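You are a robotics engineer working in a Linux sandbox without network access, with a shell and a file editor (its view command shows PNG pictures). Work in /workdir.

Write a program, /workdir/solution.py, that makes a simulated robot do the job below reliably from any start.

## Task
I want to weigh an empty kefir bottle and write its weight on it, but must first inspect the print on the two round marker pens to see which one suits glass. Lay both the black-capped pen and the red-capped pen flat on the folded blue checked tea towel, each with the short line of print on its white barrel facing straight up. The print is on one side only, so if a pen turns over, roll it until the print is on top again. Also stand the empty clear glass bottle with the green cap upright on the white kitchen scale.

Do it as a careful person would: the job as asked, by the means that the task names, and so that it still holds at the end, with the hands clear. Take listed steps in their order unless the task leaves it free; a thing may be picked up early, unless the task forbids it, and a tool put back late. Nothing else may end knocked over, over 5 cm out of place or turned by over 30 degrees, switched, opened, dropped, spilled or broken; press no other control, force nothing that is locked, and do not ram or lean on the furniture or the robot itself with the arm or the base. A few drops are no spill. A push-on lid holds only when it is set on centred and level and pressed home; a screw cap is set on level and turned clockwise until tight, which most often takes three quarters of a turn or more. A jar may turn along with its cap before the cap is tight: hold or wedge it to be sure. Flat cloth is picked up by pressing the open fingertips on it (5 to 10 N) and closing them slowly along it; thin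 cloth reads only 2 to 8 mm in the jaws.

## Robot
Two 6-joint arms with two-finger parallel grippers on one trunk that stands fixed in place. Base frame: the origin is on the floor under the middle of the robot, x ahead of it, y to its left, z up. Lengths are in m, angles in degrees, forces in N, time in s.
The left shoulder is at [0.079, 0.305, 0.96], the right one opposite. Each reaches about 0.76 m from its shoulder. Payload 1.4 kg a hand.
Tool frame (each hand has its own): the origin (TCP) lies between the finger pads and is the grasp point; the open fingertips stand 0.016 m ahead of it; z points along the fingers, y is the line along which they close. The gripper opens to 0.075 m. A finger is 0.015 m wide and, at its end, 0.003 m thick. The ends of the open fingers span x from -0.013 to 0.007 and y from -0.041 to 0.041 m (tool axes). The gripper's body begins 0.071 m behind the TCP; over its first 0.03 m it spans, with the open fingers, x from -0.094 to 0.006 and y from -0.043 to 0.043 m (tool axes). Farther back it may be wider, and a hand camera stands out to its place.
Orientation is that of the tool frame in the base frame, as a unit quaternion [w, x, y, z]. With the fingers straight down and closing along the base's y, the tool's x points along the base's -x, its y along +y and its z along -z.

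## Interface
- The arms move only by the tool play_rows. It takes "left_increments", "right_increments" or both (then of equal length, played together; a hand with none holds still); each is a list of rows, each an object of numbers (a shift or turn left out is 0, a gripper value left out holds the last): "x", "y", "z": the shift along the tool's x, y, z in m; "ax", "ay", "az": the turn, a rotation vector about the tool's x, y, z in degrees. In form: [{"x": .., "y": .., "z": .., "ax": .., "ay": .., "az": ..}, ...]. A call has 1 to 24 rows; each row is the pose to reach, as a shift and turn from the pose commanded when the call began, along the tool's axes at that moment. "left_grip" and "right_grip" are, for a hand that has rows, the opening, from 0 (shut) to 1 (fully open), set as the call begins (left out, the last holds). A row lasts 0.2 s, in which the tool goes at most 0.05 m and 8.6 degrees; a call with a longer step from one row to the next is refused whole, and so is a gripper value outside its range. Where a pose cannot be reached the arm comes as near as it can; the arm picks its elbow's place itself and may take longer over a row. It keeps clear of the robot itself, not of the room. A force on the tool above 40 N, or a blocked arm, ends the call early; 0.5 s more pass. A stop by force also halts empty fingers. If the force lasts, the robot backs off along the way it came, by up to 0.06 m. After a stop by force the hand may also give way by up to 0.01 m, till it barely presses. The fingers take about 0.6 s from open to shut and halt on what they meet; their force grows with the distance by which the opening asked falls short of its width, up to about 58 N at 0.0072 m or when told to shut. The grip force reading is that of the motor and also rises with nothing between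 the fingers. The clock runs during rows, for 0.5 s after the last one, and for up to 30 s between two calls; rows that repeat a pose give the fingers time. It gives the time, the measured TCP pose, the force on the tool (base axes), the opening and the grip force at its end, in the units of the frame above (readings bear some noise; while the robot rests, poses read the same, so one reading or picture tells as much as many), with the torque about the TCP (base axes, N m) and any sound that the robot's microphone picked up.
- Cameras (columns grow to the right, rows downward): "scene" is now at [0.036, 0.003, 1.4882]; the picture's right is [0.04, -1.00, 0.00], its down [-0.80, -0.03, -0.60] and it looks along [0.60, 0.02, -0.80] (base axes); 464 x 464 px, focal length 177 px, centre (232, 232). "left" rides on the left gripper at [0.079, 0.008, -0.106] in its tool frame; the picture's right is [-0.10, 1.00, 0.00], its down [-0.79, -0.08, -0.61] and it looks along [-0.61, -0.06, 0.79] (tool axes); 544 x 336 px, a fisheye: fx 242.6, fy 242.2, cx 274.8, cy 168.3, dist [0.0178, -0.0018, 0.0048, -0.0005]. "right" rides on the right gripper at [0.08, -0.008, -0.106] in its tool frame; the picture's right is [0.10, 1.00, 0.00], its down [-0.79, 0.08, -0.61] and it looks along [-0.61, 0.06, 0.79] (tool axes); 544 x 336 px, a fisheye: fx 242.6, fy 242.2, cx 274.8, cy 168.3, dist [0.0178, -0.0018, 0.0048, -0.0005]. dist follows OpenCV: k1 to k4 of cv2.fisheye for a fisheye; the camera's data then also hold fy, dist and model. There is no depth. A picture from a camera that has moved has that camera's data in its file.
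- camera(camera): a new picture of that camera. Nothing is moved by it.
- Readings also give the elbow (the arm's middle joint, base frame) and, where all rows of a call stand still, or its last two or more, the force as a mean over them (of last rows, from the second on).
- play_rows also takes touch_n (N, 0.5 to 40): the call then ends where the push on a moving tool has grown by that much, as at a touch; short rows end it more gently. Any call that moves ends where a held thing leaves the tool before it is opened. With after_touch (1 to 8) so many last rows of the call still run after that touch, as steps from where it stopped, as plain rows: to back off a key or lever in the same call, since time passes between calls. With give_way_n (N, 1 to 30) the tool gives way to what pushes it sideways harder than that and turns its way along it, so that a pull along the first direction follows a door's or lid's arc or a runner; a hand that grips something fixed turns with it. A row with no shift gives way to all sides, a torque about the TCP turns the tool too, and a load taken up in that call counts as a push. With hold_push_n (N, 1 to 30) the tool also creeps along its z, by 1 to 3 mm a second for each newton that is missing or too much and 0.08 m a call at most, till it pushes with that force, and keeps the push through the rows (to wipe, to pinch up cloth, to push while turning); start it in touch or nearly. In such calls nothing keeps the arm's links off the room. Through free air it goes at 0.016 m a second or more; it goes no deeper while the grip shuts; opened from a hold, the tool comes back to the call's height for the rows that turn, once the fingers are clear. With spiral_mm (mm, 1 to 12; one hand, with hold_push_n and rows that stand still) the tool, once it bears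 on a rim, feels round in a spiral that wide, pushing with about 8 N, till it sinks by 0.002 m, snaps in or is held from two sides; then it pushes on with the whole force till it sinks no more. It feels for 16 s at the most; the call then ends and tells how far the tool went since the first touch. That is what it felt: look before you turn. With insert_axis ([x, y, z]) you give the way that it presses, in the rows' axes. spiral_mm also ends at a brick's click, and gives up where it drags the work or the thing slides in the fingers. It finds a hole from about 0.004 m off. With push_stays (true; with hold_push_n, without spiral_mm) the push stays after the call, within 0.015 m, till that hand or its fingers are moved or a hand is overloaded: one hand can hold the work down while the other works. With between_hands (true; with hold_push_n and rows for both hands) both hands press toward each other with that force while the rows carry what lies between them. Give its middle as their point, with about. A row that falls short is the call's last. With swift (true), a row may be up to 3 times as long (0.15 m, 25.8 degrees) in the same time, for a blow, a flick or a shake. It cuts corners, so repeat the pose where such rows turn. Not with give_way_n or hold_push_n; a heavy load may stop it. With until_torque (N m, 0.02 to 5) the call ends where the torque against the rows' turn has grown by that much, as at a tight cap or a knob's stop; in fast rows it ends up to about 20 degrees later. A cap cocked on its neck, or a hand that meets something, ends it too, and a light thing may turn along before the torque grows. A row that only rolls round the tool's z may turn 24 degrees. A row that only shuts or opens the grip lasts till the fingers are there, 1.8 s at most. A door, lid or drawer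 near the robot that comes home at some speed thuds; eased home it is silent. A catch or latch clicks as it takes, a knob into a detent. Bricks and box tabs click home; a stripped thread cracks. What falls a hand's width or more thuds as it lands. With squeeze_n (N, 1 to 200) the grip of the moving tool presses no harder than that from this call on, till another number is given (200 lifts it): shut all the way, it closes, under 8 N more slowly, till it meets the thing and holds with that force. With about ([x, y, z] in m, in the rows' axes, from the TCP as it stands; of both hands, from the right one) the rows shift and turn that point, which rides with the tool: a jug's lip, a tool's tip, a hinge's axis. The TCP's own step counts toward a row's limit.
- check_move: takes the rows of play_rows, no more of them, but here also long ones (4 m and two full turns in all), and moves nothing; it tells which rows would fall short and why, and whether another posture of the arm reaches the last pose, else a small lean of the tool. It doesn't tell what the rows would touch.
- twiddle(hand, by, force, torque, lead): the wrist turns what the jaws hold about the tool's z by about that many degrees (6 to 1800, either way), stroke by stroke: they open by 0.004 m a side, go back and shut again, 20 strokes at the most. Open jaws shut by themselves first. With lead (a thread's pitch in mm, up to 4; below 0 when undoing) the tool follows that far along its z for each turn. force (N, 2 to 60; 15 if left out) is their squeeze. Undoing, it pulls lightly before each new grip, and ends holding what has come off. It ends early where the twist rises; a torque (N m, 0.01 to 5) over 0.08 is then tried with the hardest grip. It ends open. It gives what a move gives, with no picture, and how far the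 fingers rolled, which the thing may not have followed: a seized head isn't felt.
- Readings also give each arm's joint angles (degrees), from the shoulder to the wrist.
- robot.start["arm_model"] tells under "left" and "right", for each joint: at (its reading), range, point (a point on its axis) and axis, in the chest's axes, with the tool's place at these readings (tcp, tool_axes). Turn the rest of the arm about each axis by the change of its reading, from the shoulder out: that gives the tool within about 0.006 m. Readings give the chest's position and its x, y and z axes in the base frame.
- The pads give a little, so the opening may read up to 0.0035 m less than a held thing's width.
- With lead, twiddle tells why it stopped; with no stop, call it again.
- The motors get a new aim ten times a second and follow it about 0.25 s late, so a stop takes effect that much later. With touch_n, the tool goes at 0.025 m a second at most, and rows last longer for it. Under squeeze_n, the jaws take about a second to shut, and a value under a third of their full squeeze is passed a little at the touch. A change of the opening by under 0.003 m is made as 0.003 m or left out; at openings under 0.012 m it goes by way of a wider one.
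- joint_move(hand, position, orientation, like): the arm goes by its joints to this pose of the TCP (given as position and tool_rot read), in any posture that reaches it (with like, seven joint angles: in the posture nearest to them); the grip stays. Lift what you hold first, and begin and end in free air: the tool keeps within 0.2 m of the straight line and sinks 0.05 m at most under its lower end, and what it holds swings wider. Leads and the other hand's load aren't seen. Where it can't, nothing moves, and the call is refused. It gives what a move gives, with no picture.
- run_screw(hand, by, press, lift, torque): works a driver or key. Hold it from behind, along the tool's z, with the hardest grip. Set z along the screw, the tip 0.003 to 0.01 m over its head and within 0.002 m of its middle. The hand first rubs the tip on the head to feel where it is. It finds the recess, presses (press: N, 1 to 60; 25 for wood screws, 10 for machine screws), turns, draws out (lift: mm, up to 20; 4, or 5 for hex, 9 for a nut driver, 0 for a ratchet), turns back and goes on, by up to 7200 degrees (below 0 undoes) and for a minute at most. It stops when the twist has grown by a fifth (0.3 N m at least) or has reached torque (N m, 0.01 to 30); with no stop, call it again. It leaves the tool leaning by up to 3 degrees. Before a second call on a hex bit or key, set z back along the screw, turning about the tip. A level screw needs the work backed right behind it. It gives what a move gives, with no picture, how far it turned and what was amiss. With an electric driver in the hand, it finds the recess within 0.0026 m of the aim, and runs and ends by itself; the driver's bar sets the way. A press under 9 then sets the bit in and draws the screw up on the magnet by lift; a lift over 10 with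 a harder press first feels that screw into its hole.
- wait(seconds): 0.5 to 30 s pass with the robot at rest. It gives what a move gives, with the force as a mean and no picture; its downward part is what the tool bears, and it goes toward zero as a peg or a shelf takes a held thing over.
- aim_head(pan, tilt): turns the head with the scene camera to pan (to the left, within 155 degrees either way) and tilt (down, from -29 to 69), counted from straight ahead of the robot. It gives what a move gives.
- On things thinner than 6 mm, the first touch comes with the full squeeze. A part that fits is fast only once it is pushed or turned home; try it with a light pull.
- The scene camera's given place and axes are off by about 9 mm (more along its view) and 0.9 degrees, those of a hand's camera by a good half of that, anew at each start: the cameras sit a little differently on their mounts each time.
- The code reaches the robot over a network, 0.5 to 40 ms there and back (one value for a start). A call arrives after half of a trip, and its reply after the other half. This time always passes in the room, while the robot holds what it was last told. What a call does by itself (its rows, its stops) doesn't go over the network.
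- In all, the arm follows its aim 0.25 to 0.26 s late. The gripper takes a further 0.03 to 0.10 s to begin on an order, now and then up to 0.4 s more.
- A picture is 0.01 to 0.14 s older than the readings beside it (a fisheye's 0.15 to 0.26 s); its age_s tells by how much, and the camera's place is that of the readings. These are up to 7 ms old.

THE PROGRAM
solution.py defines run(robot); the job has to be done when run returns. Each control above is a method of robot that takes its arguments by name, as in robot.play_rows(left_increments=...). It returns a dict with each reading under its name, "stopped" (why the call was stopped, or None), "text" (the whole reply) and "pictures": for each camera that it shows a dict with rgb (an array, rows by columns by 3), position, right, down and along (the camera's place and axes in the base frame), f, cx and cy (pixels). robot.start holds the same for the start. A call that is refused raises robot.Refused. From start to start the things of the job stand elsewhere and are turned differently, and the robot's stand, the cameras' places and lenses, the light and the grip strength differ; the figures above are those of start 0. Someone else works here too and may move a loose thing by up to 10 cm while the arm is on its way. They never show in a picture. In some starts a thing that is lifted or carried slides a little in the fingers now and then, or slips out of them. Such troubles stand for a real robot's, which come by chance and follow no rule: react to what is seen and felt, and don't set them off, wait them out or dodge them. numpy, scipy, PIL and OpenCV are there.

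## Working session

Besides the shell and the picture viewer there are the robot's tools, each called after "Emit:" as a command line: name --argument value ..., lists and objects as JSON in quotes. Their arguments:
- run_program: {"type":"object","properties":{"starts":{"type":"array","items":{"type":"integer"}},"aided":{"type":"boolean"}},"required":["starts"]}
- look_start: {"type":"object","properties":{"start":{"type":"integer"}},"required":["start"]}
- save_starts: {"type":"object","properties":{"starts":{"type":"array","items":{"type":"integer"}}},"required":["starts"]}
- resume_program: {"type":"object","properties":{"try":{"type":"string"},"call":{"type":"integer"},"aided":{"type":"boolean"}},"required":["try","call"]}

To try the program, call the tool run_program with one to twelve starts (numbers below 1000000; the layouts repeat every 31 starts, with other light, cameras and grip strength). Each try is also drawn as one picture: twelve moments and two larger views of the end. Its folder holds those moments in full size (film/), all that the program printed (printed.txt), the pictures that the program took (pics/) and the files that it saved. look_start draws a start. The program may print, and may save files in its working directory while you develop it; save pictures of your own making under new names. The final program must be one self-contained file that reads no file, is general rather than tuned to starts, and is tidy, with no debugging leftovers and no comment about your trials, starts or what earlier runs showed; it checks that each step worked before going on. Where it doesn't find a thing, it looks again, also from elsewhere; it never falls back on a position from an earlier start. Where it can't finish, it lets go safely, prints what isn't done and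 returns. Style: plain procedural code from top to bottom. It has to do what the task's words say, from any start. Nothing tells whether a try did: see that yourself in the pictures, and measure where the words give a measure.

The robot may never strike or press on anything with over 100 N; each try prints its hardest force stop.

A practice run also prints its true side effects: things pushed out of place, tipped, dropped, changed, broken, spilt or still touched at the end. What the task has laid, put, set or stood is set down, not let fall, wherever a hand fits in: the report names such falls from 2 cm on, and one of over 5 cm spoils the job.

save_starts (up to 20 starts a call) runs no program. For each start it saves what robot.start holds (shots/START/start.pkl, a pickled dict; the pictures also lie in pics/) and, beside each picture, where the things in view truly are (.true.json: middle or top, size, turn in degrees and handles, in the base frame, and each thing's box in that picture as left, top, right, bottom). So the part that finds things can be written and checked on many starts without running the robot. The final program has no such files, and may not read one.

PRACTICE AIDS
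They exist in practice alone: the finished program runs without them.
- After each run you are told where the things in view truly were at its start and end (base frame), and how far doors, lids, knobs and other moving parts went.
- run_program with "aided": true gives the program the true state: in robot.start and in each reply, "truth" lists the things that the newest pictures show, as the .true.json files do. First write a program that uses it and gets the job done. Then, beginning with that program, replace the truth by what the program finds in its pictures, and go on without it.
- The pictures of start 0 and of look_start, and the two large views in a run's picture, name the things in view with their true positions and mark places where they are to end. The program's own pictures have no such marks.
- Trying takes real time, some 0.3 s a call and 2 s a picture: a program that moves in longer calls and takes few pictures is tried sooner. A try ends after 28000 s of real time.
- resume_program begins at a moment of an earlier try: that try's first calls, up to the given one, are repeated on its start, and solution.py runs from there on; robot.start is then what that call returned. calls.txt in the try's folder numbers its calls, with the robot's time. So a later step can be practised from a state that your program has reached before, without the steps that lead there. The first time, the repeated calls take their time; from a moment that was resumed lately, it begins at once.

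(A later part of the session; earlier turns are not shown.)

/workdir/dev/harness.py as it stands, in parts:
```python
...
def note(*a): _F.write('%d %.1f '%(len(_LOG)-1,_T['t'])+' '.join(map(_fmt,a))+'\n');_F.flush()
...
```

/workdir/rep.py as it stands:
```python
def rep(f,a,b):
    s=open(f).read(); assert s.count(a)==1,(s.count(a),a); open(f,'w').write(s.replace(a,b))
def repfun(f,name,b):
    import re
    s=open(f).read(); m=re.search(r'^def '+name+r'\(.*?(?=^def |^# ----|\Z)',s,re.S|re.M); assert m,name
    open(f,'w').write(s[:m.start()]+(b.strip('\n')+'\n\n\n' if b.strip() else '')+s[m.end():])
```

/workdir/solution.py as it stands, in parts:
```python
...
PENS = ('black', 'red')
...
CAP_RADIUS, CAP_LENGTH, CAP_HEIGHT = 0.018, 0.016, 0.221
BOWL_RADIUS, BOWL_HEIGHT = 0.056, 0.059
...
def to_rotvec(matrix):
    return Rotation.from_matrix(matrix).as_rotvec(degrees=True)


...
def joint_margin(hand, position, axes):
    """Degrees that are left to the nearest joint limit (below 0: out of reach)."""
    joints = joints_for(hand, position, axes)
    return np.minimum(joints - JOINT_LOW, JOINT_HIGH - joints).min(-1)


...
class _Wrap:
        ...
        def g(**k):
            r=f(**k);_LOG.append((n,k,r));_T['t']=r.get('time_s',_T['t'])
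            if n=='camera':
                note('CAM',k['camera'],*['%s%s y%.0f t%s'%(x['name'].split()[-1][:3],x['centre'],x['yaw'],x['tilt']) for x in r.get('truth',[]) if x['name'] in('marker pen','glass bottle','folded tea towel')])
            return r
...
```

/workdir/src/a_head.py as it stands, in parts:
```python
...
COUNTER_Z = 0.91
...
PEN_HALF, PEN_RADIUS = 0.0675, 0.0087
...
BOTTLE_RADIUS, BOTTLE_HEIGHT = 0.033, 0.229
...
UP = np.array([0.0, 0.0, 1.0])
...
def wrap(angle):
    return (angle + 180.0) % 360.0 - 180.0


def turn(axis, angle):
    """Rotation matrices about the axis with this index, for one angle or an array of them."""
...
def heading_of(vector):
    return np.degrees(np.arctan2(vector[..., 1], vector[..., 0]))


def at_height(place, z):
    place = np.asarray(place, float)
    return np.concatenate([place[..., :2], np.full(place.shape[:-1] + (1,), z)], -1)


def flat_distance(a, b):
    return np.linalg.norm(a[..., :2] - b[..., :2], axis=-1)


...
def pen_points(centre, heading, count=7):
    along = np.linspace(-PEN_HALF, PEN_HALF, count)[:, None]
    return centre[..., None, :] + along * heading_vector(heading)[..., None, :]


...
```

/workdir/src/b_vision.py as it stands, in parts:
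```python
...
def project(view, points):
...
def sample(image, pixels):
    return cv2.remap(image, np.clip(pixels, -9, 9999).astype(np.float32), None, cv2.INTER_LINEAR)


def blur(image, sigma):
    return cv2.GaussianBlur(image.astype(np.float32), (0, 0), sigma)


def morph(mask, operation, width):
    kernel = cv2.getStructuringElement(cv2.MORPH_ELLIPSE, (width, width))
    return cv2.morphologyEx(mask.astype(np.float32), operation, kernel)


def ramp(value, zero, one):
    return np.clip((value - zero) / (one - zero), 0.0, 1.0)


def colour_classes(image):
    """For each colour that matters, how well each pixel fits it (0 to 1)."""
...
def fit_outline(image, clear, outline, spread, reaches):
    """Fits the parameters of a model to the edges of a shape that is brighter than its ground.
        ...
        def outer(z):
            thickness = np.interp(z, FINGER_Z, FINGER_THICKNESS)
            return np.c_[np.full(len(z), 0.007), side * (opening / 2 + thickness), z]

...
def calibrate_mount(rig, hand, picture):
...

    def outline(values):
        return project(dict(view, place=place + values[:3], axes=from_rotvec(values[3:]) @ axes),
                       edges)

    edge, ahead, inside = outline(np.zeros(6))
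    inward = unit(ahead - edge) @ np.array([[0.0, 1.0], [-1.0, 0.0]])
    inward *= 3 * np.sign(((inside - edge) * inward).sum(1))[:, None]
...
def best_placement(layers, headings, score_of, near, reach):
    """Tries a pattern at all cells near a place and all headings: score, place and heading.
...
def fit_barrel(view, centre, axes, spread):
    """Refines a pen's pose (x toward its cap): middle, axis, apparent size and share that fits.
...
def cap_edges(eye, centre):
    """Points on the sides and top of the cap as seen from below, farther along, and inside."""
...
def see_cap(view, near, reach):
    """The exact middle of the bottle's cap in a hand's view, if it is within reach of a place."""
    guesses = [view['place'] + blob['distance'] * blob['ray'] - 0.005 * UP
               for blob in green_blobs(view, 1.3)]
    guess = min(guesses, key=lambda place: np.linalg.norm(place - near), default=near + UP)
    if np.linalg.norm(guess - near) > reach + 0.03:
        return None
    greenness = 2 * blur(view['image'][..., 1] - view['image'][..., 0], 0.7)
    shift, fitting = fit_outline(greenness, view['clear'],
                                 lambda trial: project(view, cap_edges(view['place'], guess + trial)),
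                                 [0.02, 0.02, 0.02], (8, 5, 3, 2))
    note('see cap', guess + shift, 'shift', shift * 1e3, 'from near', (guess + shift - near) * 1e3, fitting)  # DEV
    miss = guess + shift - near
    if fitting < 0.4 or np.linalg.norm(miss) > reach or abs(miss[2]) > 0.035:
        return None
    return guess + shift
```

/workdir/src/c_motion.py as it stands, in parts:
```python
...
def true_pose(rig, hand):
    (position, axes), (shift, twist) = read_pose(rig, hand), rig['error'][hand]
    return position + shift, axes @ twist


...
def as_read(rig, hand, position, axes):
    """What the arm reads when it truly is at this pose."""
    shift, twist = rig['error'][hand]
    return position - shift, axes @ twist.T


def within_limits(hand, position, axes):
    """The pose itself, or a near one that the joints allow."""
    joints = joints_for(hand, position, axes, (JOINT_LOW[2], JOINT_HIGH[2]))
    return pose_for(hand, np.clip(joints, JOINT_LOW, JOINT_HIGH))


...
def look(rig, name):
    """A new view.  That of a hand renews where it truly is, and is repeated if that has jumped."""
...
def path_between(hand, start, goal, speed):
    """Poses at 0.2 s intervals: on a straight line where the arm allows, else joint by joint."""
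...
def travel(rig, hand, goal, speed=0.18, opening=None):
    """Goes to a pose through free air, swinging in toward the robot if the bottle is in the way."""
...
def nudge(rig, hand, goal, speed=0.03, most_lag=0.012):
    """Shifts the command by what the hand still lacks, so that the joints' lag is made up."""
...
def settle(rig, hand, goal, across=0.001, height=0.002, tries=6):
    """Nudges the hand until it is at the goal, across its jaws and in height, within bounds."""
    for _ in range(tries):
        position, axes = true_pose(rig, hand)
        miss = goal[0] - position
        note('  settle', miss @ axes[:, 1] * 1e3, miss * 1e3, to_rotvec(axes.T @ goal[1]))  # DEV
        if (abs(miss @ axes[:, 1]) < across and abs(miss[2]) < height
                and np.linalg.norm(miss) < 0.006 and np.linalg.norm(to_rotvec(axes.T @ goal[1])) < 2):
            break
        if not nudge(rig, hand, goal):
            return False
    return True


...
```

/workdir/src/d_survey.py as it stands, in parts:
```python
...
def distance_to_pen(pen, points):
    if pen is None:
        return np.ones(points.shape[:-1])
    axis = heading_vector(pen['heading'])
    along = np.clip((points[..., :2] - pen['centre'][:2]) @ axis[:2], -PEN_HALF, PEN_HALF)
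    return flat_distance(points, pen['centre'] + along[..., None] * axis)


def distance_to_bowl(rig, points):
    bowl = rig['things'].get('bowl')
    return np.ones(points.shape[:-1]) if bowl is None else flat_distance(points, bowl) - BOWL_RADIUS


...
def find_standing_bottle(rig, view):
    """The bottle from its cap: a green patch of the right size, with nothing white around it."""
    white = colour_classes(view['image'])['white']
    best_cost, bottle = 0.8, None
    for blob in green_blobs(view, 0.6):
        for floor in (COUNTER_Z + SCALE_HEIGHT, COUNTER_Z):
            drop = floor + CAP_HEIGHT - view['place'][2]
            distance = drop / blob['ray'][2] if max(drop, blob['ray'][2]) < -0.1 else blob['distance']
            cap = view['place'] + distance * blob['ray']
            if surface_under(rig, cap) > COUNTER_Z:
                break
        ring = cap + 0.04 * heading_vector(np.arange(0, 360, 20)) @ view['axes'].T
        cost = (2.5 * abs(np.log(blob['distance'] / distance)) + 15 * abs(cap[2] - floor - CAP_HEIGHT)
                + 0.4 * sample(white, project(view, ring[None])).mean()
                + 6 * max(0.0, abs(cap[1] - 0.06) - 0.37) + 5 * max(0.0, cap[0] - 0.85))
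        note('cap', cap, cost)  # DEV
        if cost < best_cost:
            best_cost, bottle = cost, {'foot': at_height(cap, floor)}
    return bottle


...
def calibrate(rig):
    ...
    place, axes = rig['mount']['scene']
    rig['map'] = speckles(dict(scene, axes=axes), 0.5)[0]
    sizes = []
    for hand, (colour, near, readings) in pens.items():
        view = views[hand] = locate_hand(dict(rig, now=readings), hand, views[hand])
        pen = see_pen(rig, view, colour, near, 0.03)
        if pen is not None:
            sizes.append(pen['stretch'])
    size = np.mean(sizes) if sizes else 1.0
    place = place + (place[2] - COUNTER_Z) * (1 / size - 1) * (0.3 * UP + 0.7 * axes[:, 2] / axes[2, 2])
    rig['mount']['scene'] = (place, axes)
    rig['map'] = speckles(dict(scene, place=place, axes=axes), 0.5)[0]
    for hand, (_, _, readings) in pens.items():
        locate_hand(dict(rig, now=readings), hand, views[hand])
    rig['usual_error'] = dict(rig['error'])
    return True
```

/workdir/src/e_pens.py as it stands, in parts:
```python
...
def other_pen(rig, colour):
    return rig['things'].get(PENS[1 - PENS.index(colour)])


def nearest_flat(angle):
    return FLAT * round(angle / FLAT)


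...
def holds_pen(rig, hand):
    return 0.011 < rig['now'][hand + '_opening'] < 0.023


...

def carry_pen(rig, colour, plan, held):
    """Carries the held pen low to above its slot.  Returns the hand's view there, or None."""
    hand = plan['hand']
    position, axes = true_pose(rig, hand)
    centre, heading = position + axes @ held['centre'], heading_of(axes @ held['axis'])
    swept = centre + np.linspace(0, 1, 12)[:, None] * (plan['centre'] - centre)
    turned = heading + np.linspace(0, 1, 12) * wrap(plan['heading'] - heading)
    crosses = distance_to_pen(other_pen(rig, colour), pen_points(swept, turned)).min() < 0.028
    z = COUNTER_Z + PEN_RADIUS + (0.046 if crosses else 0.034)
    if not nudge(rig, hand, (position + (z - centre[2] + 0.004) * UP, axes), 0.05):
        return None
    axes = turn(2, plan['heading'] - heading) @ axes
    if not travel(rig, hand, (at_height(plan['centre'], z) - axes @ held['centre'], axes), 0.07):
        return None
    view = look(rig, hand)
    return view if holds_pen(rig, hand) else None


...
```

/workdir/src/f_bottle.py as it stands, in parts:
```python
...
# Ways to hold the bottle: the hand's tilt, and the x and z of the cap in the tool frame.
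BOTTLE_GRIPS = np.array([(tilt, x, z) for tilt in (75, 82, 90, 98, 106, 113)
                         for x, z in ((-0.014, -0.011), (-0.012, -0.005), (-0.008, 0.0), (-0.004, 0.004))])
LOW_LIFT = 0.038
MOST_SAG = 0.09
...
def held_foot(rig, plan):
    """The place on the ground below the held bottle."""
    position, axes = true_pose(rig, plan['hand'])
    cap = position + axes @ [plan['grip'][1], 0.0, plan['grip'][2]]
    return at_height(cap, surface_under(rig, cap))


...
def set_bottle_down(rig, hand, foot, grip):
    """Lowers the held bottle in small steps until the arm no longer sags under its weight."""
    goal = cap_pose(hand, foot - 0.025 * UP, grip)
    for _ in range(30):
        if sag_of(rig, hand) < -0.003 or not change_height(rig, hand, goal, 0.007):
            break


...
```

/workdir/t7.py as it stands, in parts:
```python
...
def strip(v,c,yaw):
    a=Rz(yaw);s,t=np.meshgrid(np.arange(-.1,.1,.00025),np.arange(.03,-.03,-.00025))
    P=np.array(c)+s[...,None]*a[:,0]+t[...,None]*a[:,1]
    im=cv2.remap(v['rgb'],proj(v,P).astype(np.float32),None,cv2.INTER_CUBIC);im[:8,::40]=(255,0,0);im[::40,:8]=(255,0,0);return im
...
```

```bash
cd /workdir && python3 - <<'E'
import pickle
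L=pickle.load(open('runs/017_start208/log.pkl','rb'))
last=None
for i,(n,k,r) in enumerate(L):
    T=r.get('truth',[])
    b=[(t['centre'],t['yaw'],t['tilt']) for t in T if t['name']=='glass bottle']
    w=[(t['centre'][:2]) for t in T if t['name']=='folded tea towel']
    if b and (b,w)!=last:
        print(i,n,[x for x in k if 'incr' in x],b,w,[(t['centre'],t['yaw']) for t in T if t['name']=='marker pen'],r.get('right_opening'));last=(b,w)
E
```

```text
0 start [] [([0.613, 0.024, 1.023], 61.0, 0)] [[0.625, -0.163]] [([0.543, -0.366, 0.919], 140.0), ([0.477, 0.065, 0.919], -16.0)] 0.075
91 play_rows ['right_increments'] [([0.613, 0.024, 1.023], 61.0, 0)] [[0.627, -0.163]] [([0.627, -0.186, 0.936], 178.0), ([0.477, 0.065, 0.919], -16.0)] 0.0157
95 play_rows ['right_increments'] [([0.613, 0.024, 1.023], 61.0, 0)] [[0.628, -0.162]] [([0.627, -0.184, 0.936], 178.0), ([0.477, 0.065, 0.919], -16.0)] 0.0254
97 play_rows ['right_increments'] [([0.613, 0.024, 1.023], 61.0, 0)] [[0.627, -0.162]] [([0.626, -0.184, 0.936], 178.0), ([0.477, 0.065, 0.919], -16.0)] 0.0256
117 play_rows ['right_increments'] [([0.613, 0.024, 1.023], 61.0, 0)] [[0.627, -0.163]] [([0.626, -0.185, 0.936], 178.0), ([0.477, 0.065, 0.919], -16.0)] 0.0157
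125 play_rows ['right_increments'] [([0.613, 0.024, 1.023], 61.0, 0)] [[0.628, -0.162]] [([0.615, -0.139, 0.937], -158.0), ([0.477, 0.065, 0.919], -16.0)] 0.0157
126 play_rows ['right_increments'] [([0.613, 0.024, 1.023], 61.0, 0)] [[0.629, -0.163]] [([0.615, -0.138, 0.937], -157.0), ([0.477, 0.065, 0.919], -16.0)] 0.0157
130 play_rows ['right_increments'] [([0.613, 0.024, 1.023], 61.0, 0)] [[0.629, -0.162]] [([0.615, -0.138, 0.936], -157.0), ([0.477, 0.065, 0.919], -16.0)] 0.0254
132 play_rows ['right_increments'] [([0.613, 0.024, 1.023], 61.0, 0)] [[0.628, -0.163]] [([0.614, -0.139, 0.936], -157.0), ([0.477, 0.065, 0.919], -16.0)] 0.0256
146 play_rows ['right_increments'] [([0.613, 0.024, 1.023], 61.0, 0)] [[0.629, -0.162]] [([0.615, -0.138, 0.936], -157.0), ([0.477, 0.065, 0.919], -16.0)] 0.0381
152 play_rows ['right_increments'] [([0.613, 0.024, 1.023], 61.0, 0)] [[0.629, -0.163]] [([0.614, -0.139, 0.941], -157.0), ([0.477, 0.065, 0.919], -16.0)] 0.0157
160 play_rows ['right_increments'] [([0.613, 0.024, 1.023], 61.0, 0)] [[0.63, -0.163]] [([0.611, -0.144, 0.937], -157.0), ([0.477, 0.065, 0.919], -16.0)] 0.0157
161 play_rows ['right_increments'] [([0.613, 0.024, 1.023], 61.0, 0)] [[0.631, -0.163]] [([0.612, -0.144, 0.937], -157.0), ([0.477, 0.065, 0.919], -16.0)] 0.0157
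162 play_rows ['right_increments'] [([0.613, 0.024, 1.023], 61.0, 0)] [[0.632, -0.163]] [([0.612, -0.143, 0.938], -157.0), ([0.477, 0.065, 0.919], -16.0)] 0.0157
187 play_rows ['right_increments'] [([0.613, 0.024, 1.023], 61.0, 0)] [[0.632, -0.162]] [([0.613, -0.142, 0.937], -157.0), ([0.477, 0.065, 0.919], -16.0)] 0.027
189 play_rows ['right_increments'] [([0.613, 0.024, 1.023], 61.0, 0)] [[0.632, -0.163]] [([0.613, -0.143, 0.937], -157.0), ([0.477, 0.065, 0.919], -16.0)] 0.0157
204 play_rows ['right_increments'] [([0.613, 0.024, 1.023], 61.0, 0)] [[0.633, -0.163]] [([0.631, -0.188, 0.937], 179.0), ([0.477, 0.065, 0.919], -16.0)] 0.0157
205 play_rows ['right_increments'] [([0.613, 0.024, 1.023], 61.0, 0)] [[0.635, -0.163]] [([0.633, -0.187, 0.937], 179.0), ([0.477, 0.065, 0.919], -16.0)] 0.0157
206 play_rows ['right_increments'] [([0.613, 0.024, 1.023], 61.0, 0)] [[0.639, -0.162]] [([0.636, -0.187, 0.936], 178.0), ([0.477, 0.065, 0.919], -16.0)] 0.0157
208 play_rows ['right_increments'] [([0.613, 0.024, 1.023], 61.0, 0)] [[0.639, -0.161]] [([0.637, -0.185, 0.936], 178.0), ([0.477, 0.065, 0.919], -16.0)] 0.0254
234 play_rows ['right_increments'] [([0.613, 0.024, 1.023], 61.0, 0)] [[0.639, -0.162]] [([0.637, -0.189, 0.937], 178.0), ([0.477, 0.065, 0.919], -16.0)] 0.0157
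243 play_rows ['right_increments'] [([0.613, 0.024, 1.023], 61.0, 0)] [[0.64, -0.162]] [([0.633, -0.184, 0.936], 179.0), ([0.477, 0.065, 0.919], -16.0)] 0.0157
244 play_rows ['right_increments'] [([0.613, 0.024, 1.023], 61.0, 0)] [[0.64, -0.161]] [([0.633, -0.184, 0.936], 179.0), ([0.477, 0.065, 0.919], -16.0)] 0.0157
245 play_rows ['right_increments'] [([0.613, 0.024, 1.023], 61.0, 0)] [[0.641, -0.161]] [([0.634, -0.184, 0.936], 179.0), ([0.477, 0.065, 0.919], -16.0)] 0.0157
268 play_rows ['right_increments'] [([0.613, 0.024, 1.023], 61.0, 0)] [[0.64, -0.161]] [([0.634, -0.183, 0.936], 179.0), ([0.477, 0.065, 0.919], -16.0)] 0.027
269 play_rows ['right_increments'] [([0.613, 0.024, 1.023], 61.0, 0)] [[0.64, -0.162]] [([0.634, -0.184, 0.936], 179.0), ([0.477, 0.065, 0.919], -16.0)] 0.0157
284 play_rows ['right_increments'] [([0.613, 0.024, 1.023], 61.0, 0)] [[0.642, -0.162]] [([0.638, -0.182, 0.936], 167.0), ([0.477, 0.065, 0.919], -16.0)] 0.0157
346 play_rows ['right_increments'] [([0.614, 0.024, 1.023], 61.0, 0)] [[0.642, -0.162]] [([0.637, -0.182, 0.936], 167.0), ([0.513, 0.01, 0.918], 5.0)] 0.0
381 play_rows ['right_increments'] [([0.618, 0.024, 1.023], 63.0, 0)] [[0.642, -0.162]] [([0.637, -0.182, 0.936], 167.0), ([0.627, -0.116, 0.957], 13.0)] 0.0157
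387 play_rows ['right_increments'] [([0.618, 0.024, 1.023], 63.0, 0)] [[0.646, -0.162]] [([0.641, -0.182, 0.936], 166.0), ([0.638, -0.115, 0.936], 12.0)] 0.0157
393 play_rows ['right_increments'] [([0.618, 0.024, 1.023], 63.0, 0)] [[0.644, -0.161]] [([0.639, -0.182, 0.936], 166.0), ([0.636, -0.114, 0.935], 12.0)] 0.0256
411 play_rows ['right_increments'] [([0.618, 0.024, 1.023], 63.0, 0)] [[0.646, -0.161]] [([0.641, -0.181, 0.936], 166.0), ([0.637, -0.114, 0.935], 12.0)] 0.027
415 play_rows ['right_increments'] [([0.618, 0.024, 1.023], 63.0, 0)] [[0.645, -0.162]] [([0.64, -0.182, 0.936], 167.0), ([0.631, -0.116, 0.946], 13.0)] 0.0157
422 play_rows ['right_increments'] [([0.618, 0.024, 1.023], 63.0, 0)] [[0.647, -0.162]] [([0.642, -0.182, 0.936], 166.0), ([0.637, -0.114, 0.937], 12.0)] 0.0157
424 play_rows ['right_increments'] [([0.618, 0.024, 1.023], 63.0, 0)] [[0.646, -0.161]] [([0.641, -0.182, 0.936], 166.0), ([0.636, -0.114, 0.937], 12.0)] 0.0157
```

```bash
cd /workdir && cat > e.py <<'E'
from rep import *
repfun('src/e_pens.py','carry_pen','''
def pen_route(rig, centre, heading, plan):
    """Middles and headings on the way to the slot, and how far it bends to get past the bottle."""
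    bottle, share = rig['things']['bottle'], np.linspace(0.0, 1.0, 13)
    headings = heading + share * wrap(plan['heading'] - heading)
    for bend in (0.0, 0.02, 0.04, 0.07):
        centres = centre + np.outer(share, plan['centre'] - centre)
        centres[:, 0] -= bend * (1 - np.abs(2 * share - 1))
        if bottle is None:
            break
        gaps = flat_distance(pen_points(centres, headings), bottle['foot']).min(-1) - BOTTLE_RADIUS
        if gaps.min() > min(gaps[0], gaps[-1], 0.025) - 0.003:
            break
    note('pen route', bend)  # DEV
    return centres, headings, bend


def carry_pen(rig, colour, plan, held):
    """Carries the held pen low to above its slot.  Returns the hand's view there, or None."""
    hand = plan['hand']
    position, axes = true_pose(rig, hand)
    centre, heading = position + axes @ held['centre'], heading_of(axes @ held['axis'])
    centres, headings, bend = pen_route(rig, centre, heading, plan)
    crosses = distance_to_pen(other_pen(rig, colour), pen_points(centres, headings)).min() < 0.028
    z = COUNTER_Z + PEN_RADIUS + (0.046 if crosses else 0.034)
    if not nudge(rig, hand, (position + (z - centre[2] + 0.004) * UP, axes), 0.05):
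        return None
    for stop in (len(centres) // 2, -1) if bend else (-1,):
        turned = turn(2, headings[stop] - heading) @ axes
        if not travel(rig, hand, (at_height(centres[stop], z) - turned @ held['centre'], turned), 0.07):
            return None
    view = look(rig, hand)
    return view if holds_pen(rig, hand) else None
''')
E
python3 e.py && python3 - <<'E'
import pickle,glob,numpy as np
# how near did a pen come to the bottle, and how far did the towel and bottle move during the pen phase
for d in sorted(glob.glob('/workdir/runs/01[245]_start*')):
    L=pickle.load(open(d+'/log.pkl','rb'))
    n=[int(l.split()[0]) for l in open(d+'/notes.txt') if 'plan bottle' in l]
    n=n[0] if n else len(L)
    B=[];W=[]
    for _,k,r in L[:n]:
        for t in r.get('truth',[]):
            if t['name']=='glass bottle':B.append(t['centre'])
            if t['name']=='folded tea towel':W.append(t['centre'])
    B=np.array(B);W=np.array(W)
    print(d[14:],'bottle',np.round(np.linalg.norm(B[-1]-B[0])*1e3),'towel',np.round(np.linalg.norm(W[-1]-W[0])*1e3),end=' | ')
E
```

```text
012_start18 bottle 0.0 towel 1.0 | 012_start22 bottle 0.0 towel 13.0 | 012_start24 bottle 0.0 towel 3.0 | 012_start3 bottle 0.0 towel 1.0 | 012_start5 bottle 0.0 towel 1.0 | 012_start9 bottle 0.0 towel 1.0 | 014_start102 bottle 0.0 towel 1.0 | 014_start104 bottle 0.0 towel 0.0 | 014_start106 bottle 0.0 towel 2.0 | 014_start110 bottle 0.0 towel 0.0 | 014_start112 bottle 0.0 towel 1.0 | 014_start113 bottle 0.0 towel 0.0 | 014_start114 bottle 0.0 towel 1.0 | 014_start120 bottle 0.0 towel 1.0 | 015_start126 bottle 0.0 towel 1.0 | 015_start128 bottle 0.0 towel 0.0 | 015_start130 bottle 0.0 towel 1.0 | 015_start134 bottle 0.0 towel 8.0 | 015_start136 bottle 0.0 towel 0.0 | 015_start138 bottle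 0.0 towel 0.0 | 015_start139 bottle 0.0 towel 0.0 | 015_start147 bottle 0.0 towel 1.0 | 015_start149 bottle 0.0 towel 1.0 | 015_start150 bottle 0.0 towel 1.0 | 015_start152 bottle 0.0 towel 1.0 | 015_start153 bottle 0.0 towel 1.0 | 
```

```bash
cd /workdir && cat > final.sh <<'E'
#!/bin/bash
cd /workdir; python3 - <<'P'
import glob,re,ast
parts=[''.join(l for l in open(f) if not l.rstrip().endswith('# DEV')).strip('\n') for f in sorted(glob.glob('src/[a-z]_*.py'))]
s='\n\n\n'.join(parts)+'\n';open('solution.py','w').write(s)
t=ast.parse(s)
names=[n.id for n in ast.walk(t) if isinstance(n,ast.Name) and isinstance(n.ctx,ast.Load)]
top=set()
for n in t.body:
    if isinstance(n,ast.FunctionDef): top.add(n.name)
    elif isinstance(n,ast.Assign): top|={x.id for tt in n.targets for x in ast.walk(tt) if isinstance(x,ast.Name)}
print('unused top',[x for x in top if x not in names and x!='run'])
import builtins
for f in t.body:
    if isinstance(f,ast.FunctionDef):
        st={n.id for n in ast.walk(f) if isinstance(n,ast.Name) and isinstance(n.ctx,ast.Store)}|{a.arg for a in ast.walk(f) if isinstance(a,ast.arg)}|{g.name for g in ast.walk(f) if isinstance(g,ast.FunctionDef) and g is not f}
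        ld={n.id for n in ast.walk(f) if isinstance(n,ast.Name) and isinstance(n.ctx,ast.Load)}
        if st-ld-{'_'}: print('unused local',f.name,st-ld-{'_'})
        u=ld-st-top-set(dir(builtins))-{'np','cv2','Rotation','least_squares'}
        if u: print('undefined',f.name,u)
print('lines',s.count('\n'),'long',[(i+1,len(l)) for i,l in enumerate(s.split('\n')) if len(l)>104])
P
E
chmod +x final.sh && ./final.sh && grep -n "note(\|dev_look\|DEV\|truth\|open(" solution.py; sed -n 425,445p solution.py
```

```text
unused top []
undefined play {'refusal'}
lines 1715 long [(550, 109), (592, 108), (1480, 107)]


def on_counter(place, axes, rays):
    directions = rays @ axes.T
    return (place + directions * ((COUNTER_Z - place[2]) / directions[:, 2:]))[:, :2]


def locate_hand(rig, hand, view):
    """Matches a hand's view to the map and notes how far the arm's reading is off."""
    first = view
    spread = np.array([0.01, 0.01, 0.01, 1.5, 1.5, 1.5])
    for reach, stride in ((28, 9), (5, 6), (3, 6)):
        matches = match_speckles(rig, view, reach, stride)
        if matches is None:
            if reach > 5:
                continue
            return dict(first, matches=None)

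        def moved(values):
            return first['place'] + values[:3], from_rotvec(values[3:]) @ first['axes']
```

```bash
cd /workdir && for f in src/*.py; do awk -v f=$f 'length>100 && !/# DEV$/ {print f":"NR": "$0}' $f; done
```

```text
src/b_vision.py:343:             own = morph(classes['blue'] * seen, cv2.MORPH_DILATE, 15) * (1 - classes['granite']) * seen
src/b_vision.py:359:     score, place, heading = best_placement(layers, heading + np.arange(-8, 9), score_of, place, 0.02)
src/b_vision.py:378:     arc = (np.abs(np.linalg.norm(offsets, axis=-1) - BOWL_RADIUS + 0.003) < 0.002) & (offsets[..., 0] < 0.02)
src/b_vision.py:408:     score, place, heading = best_placement(layers, heading + np.arange(-6, 7), score_of, place, 0.01)
src/b_vision.py:422:         return (colour_classes(sample(view['image'], pixels))[name] * sample(view['clear'], pixels)).mean(1)
src/b_vision.py:545:                                  lambda trial: project(view, cap_edges(view['place'], guess + trial)),
src/c_motion.py:105:         poses += path_between(hand, poses[-1], within_limits(hand, *as_read(rig, hand, *goal)), speed)
src/c_motion.py:171:                 and np.linalg.norm(miss) < 0.006 and np.linalg.norm(to_rotvec(axes.T @ goal[1])) < 2):
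src/d_survey.py:54:     centre, axis, stretch, fitting = fit_barrel(view, pen['centre'], turn(2, pen['heading']), spread)
src/d_survey.py:75:             distance = drop / blob['ray'][2] if max(drop, blob['ray'][2]) < -0.1 else blob['distance']
src/d_survey.py:80:         cost = (2.5 * abs(np.log(blob['distance'] / distance)) + 15 * abs(cap[2] - floor - CAP_HEIGHT)
src/d_survey.py:110:     rig['bare'] = morph(colour_classes(blur(image, 2.0))['granite'] * seen > 0.3, cv2.MORPH_CLOSE, 5)
src/d_survey.py:184:     place = place + (place[2] - COUNTER_Z) * (1 / size - 1) * (0.3 * UP + 0.7 * axes[:, 2] / axes[2, 2])
src/e_pens.py:9: # Ways to hold a pen: the hand's heading from the pen's, its tilt, its lean, the place on the barrel.
src/e_pens.py:24:     """How far the print lies from the top; a pen not yet seen from close by is planned for with 0."""
src/e_pens.py:56:         cost = cost + np.where(joint_margin(hand, read[0] + spare * farther, read[1]) > 0, 0.0, price)
src/e_pens.py:180:         if latest is not None and (seen is None or seen['roll'] is None or resting_roll(latest) == 0):
src/e_pens.py:258:         cost = (abs(nearest_flat(laid)) + 3 * (laid - nearest_flat(laid)) ** 2 + (digging / 0.0006) ** 2
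src/e_pens.py:294:         if not travel(rig, hand, (at_height(centres[stop], z) - turned @ held['centre'], turned), 0.07):
src/f_bottle.py:7:                          for x, z in ((-0.014, -0.011), (-0.012, -0.005), (-0.008, 0.0), (-0.004, 0.004))])
src/f_bottle.py:22:     cost = 3.0 * (distance_to_bowl(rig, camera) < 0.06) * ramp(camera[..., 2] - COUNTER_Z, 0.1, 0.085)
src/f_bottle.py:40:     against = np.r_[(np.linalg.norm(offsets, axis=1) / 0.025) ** 2, 6 + 9 * flat_distance(spots, foot)]
src/f_bottle.py:48:                 best = {'cost': costs.min(), 'hand': hand, 'grip': grip, 'goal': goals[costs.argmin()]}
src/f_bottle.py:59:     to_pens = np.min([distance_to_pen(rig['things'][pen], points) for pen in PENS], 0) - BOTTLE_RADIUS
src/f_bottle.py:140:     """Lifts the held bottle a little and carries it upright to above its goal, or as far as it can."""
src/f_bottle.py:202:             set_bottle_down(rig, hand, plan['goal'] if arrived else held_foot(rig, plan), plan['grip'])
```

```bash
cd /workdir && cat > e.py <<'E'
from rep import *
f='src/b_vision.py'
rep(f,"""            own = morph(classes['blue'] * seen, cv2.MORPH_DILATE, 15) * (1 - classes['granite']) * seen
""","""            near_blue = morph(classes['blue'] * seen, cv2.MORPH_DILATE, 15)
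            own = near_blue * (1 - classes['granite']) * seen
""")
rep(f,"best_placement(layers, heading + np.arange(-8, 9), score_of, place, 0.02)","best_placement(layers, heading + np.arange(-8, 9),\n                                           score_of, place, 0.02)")
rep(f,"best_placement(layers, heading + np.arange(-6, 7), score_of, place, 0.01)","best_placement(layers, heading + np.arange(-6, 7),\n                                           score_of, place, 0.01)")
rep(f,"""    arc = (np.abs(np.linalg.norm(offsets, axis=-1) - BOWL_RADIUS + 0.003) < 0.002) & (offsets[..., 0] < 0.02)
""","""    rim = np.abs(np.linalg.norm(offsets, axis=-1) - BOWL_RADIUS + 0.003) < 0.002
    arc = rim & (offsets[..., 0] < 0.02)
""")
rep(f,"""        return (colour_classes(sample(view['image'], pixels))[name] * sample(view['clear'], pixels)).mean(1)
""","""        classes = colour_classes(sample(view['image'], pixels))
        return (classes[name] * sample(view['clear'], pixels)).mean(1)
""")
rep(f,"""    shift, fitting = fit_outline(greenness, view['clear'],
                                 lambda trial: project(view, cap_edges(view['place'], guess + trial)),
                                 [0.02, 0.02, 0.02], (8, 5, 3, 2))
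""","""
    def outline(values):
        return project(view, cap_edges(view['place'], guess + values))

    shift, fitting = fit_outline(greenness, view['clear'], outline, [0.02] * 3, (8, 5, 3, 2))
""")
f='src/c_motion.py'
rep(f,"""        poses += path_between(hand, poses[-1], within_limits(hand, *as_read(rig, hand, *goal)), speed)
""","""        command = within_limits(hand, *as_read(rig, hand, *goal))
        poses += path_between(hand, poses[-1], command, speed)
""")
rep(f,"""        if (abs(miss @ axes[:, 1]) < across and abs(miss[2]) < height
                and np.linalg.norm(miss) < 0.006 and np.linalg.norm(to_rotvec(axes.T @ goal[1])) < 2):
""","""        close = np.linalg.norm(miss) < 0.006 and np.linalg.norm(to_rotvec(axes.T @ goal[1])) < 2
        if close and abs(miss @ axes[:, 1]) < across and abs(miss[2]) < height:
""")
f='src/d_survey.py'
rep(f,"""    centre, axis, stretch, fitting = fit_barrel(view, pen['centre'], turn(2, pen['heading']), spread)
""","""    frame = turn(2, pen['heading'])
    centre, axis, stretch, fitting = fit_barrel(view, pen['centre'], frame, spread)
""")
rep(f,"""            drop = floor + CAP_HEIGHT - view['place'][2]
            distance = drop / blob['ray'][2] if max(drop, blob['ray'][2]) < -0.1 else blob['distance']
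""","""            drop, slope = floor + CAP_HEIGHT - view['place'][2], blob['ray'][2]
            distance = drop / slope if max(drop, slope) < -0.1 else blob['distance']
""")
rep(f,"""/ distance)) + 15 * abs(cap[2] - floor - CAP_HEIGHT)
""","""/ distance))
                + 15 * abs(cap[2] - floor - CAP_HEIGHT)
""")
rep(f,"""    rig['bare'] = morph(colour_classes(blur(image, 2.0))['granite'] * seen > 0.3, cv2.MORPH_CLOSE, 5)
""","""    granite = colour_classes(blur(image, 2.0))['granite'] * seen
    rig['bare'] = morph(granite > 0.3, cv2.MORPH_CLOSE, 5)
""")
rep(f,"""    size = np.mean(sizes) if sizes else 1.0
    place = place + (place[2] - COUNTER_Z) * (1 / size - 1) * (0.3 * UP + 0.7 * axes[:, 2] / axes[2, 2])
""","""    # Pens that seem too small tell that the head camera sits higher, mostly back along its view.
    higher = (place[2] - COUNTER_Z) * (1 / np.mean(sizes or [1.0]) - 1)
    place = place + higher * (0.3 * UP + 0.7 * axes[:, 2] / axes[2, 2])
""")
f='src/e_pens.py'
rep(f,"# Ways to hold a pen: the hand's heading from the pen's, its tilt, its lean, the place on the barrel.","# Ways to hold a pen: the hand's heading from the pen's, its tilt and lean, the place on the barrel.")
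rep(f,"How far the print lies from the top; a pen not yet seen from close by is planned for with 0.","How far the print lies from the top; 0 for a pen not yet seen from close by.")
rep(f,"""        cost = cost + np.where(joint_margin(hand, read[0] + spare * farther, read[1]) > 0, 0.0, price)
""","""        reached = joint_margin(hand, read[0] + spare * farther, read[1]) > 0
        cost = cost + np.where(reached, 0.0, price)
""")
rep(f,"if latest is not None and (seen is None or","if latest and (seen is None or")
rep(f,"""(laid - nearest_flat(laid)) ** 2 + (digging / 0.0006) ** 2
""","""(laid - nearest_flat(laid)) ** 2
                + (digging / 0.0006) ** 2
""")
rep(f,"""        if not travel(rig, hand, (at_height(centres[stop], z) - turned @ held['centre'], turned), 0.07):
""","""        above = at_height(centres[stop], z) - turned @ held['centre']
        if not travel(rig, hand, (above, turned), 0.07):
""")
f='src/f_bottle.py'
rep(f,"""BOTTLE_GRIPS = np.array([(tilt, x, z) for tilt in (75, 82, 90, 98, 106, 113)
                         for x, z in ((-0.014, -0.011), (-0.012, -0.005), (-0.008, 0.0), (-0.004, 0.004))])
""","""CAP_SEATS = ((-0.014, -0.011), (-0.012, -0.005), (-0.008, 0.0), (-0.004, 0.004))
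BOTTLE_GRIPS = np.array([(tilt, x, z) for tilt in (75, 82, 90, 98, 106, 113) for x, z in CAP_SEATS])
""")
rep(f,"""    cost = 3.0 * (distance_to_bowl(rig, camera) < 0.06) * ramp(camera[..., 2] - COUNTER_Z, 0.1, 0.085)
""","""    over_bowl = distance_to_bowl(rig, camera) < 0.06
    cost = 3.0 * over_bowl * ramp(camera[..., 2] - COUNTER_Z, 0.1, 0.085)
""")
rep(f,"/ 0.025) ** 2, 6 + 9 *","/ 0.025) ** 2,\n                    6 + 9 *")
rep(f,"'grip': grip, 'goal': goals[costs.argmin()]}","'grip': grip,\n                        'goal': goals[costs.argmin()]}")
rep(f,"""    to_pens = np.min([distance_to_pen(rig['things'][pen], points) for pen in PENS], 0) - BOTTLE_RADIUS
""","""    pens = [rig['things'][colour] for colour in PENS]
    to_pens = np.min([distance_to_pen(pen, points) for pen in pens], 0) - BOTTLE_RADIUS
""")
rep(f,"Lifts the held bottle a little and carries it upright to above its goal, or as far as it can.","Lifts the held bottle a little and carries it upright.  True if it got to above its goal.")
rep(f,"""            set_bottle_down(rig, hand, plan['goal'] if arrived else held_foot(rig, plan), plan['grip'])
""","""            foot = plan['goal'] if arrived else held_foot(rig, plan)
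            set_bottle_down(rig, hand, foot, plan['grip'])
""")
E
python3 e.py && ./final.sh && awk 'length>100' solution.py | wc -l && python3 -c "import solution"
```

```text
unused top []
undefined play {'refusal'}
lines 1735 long []
0
```

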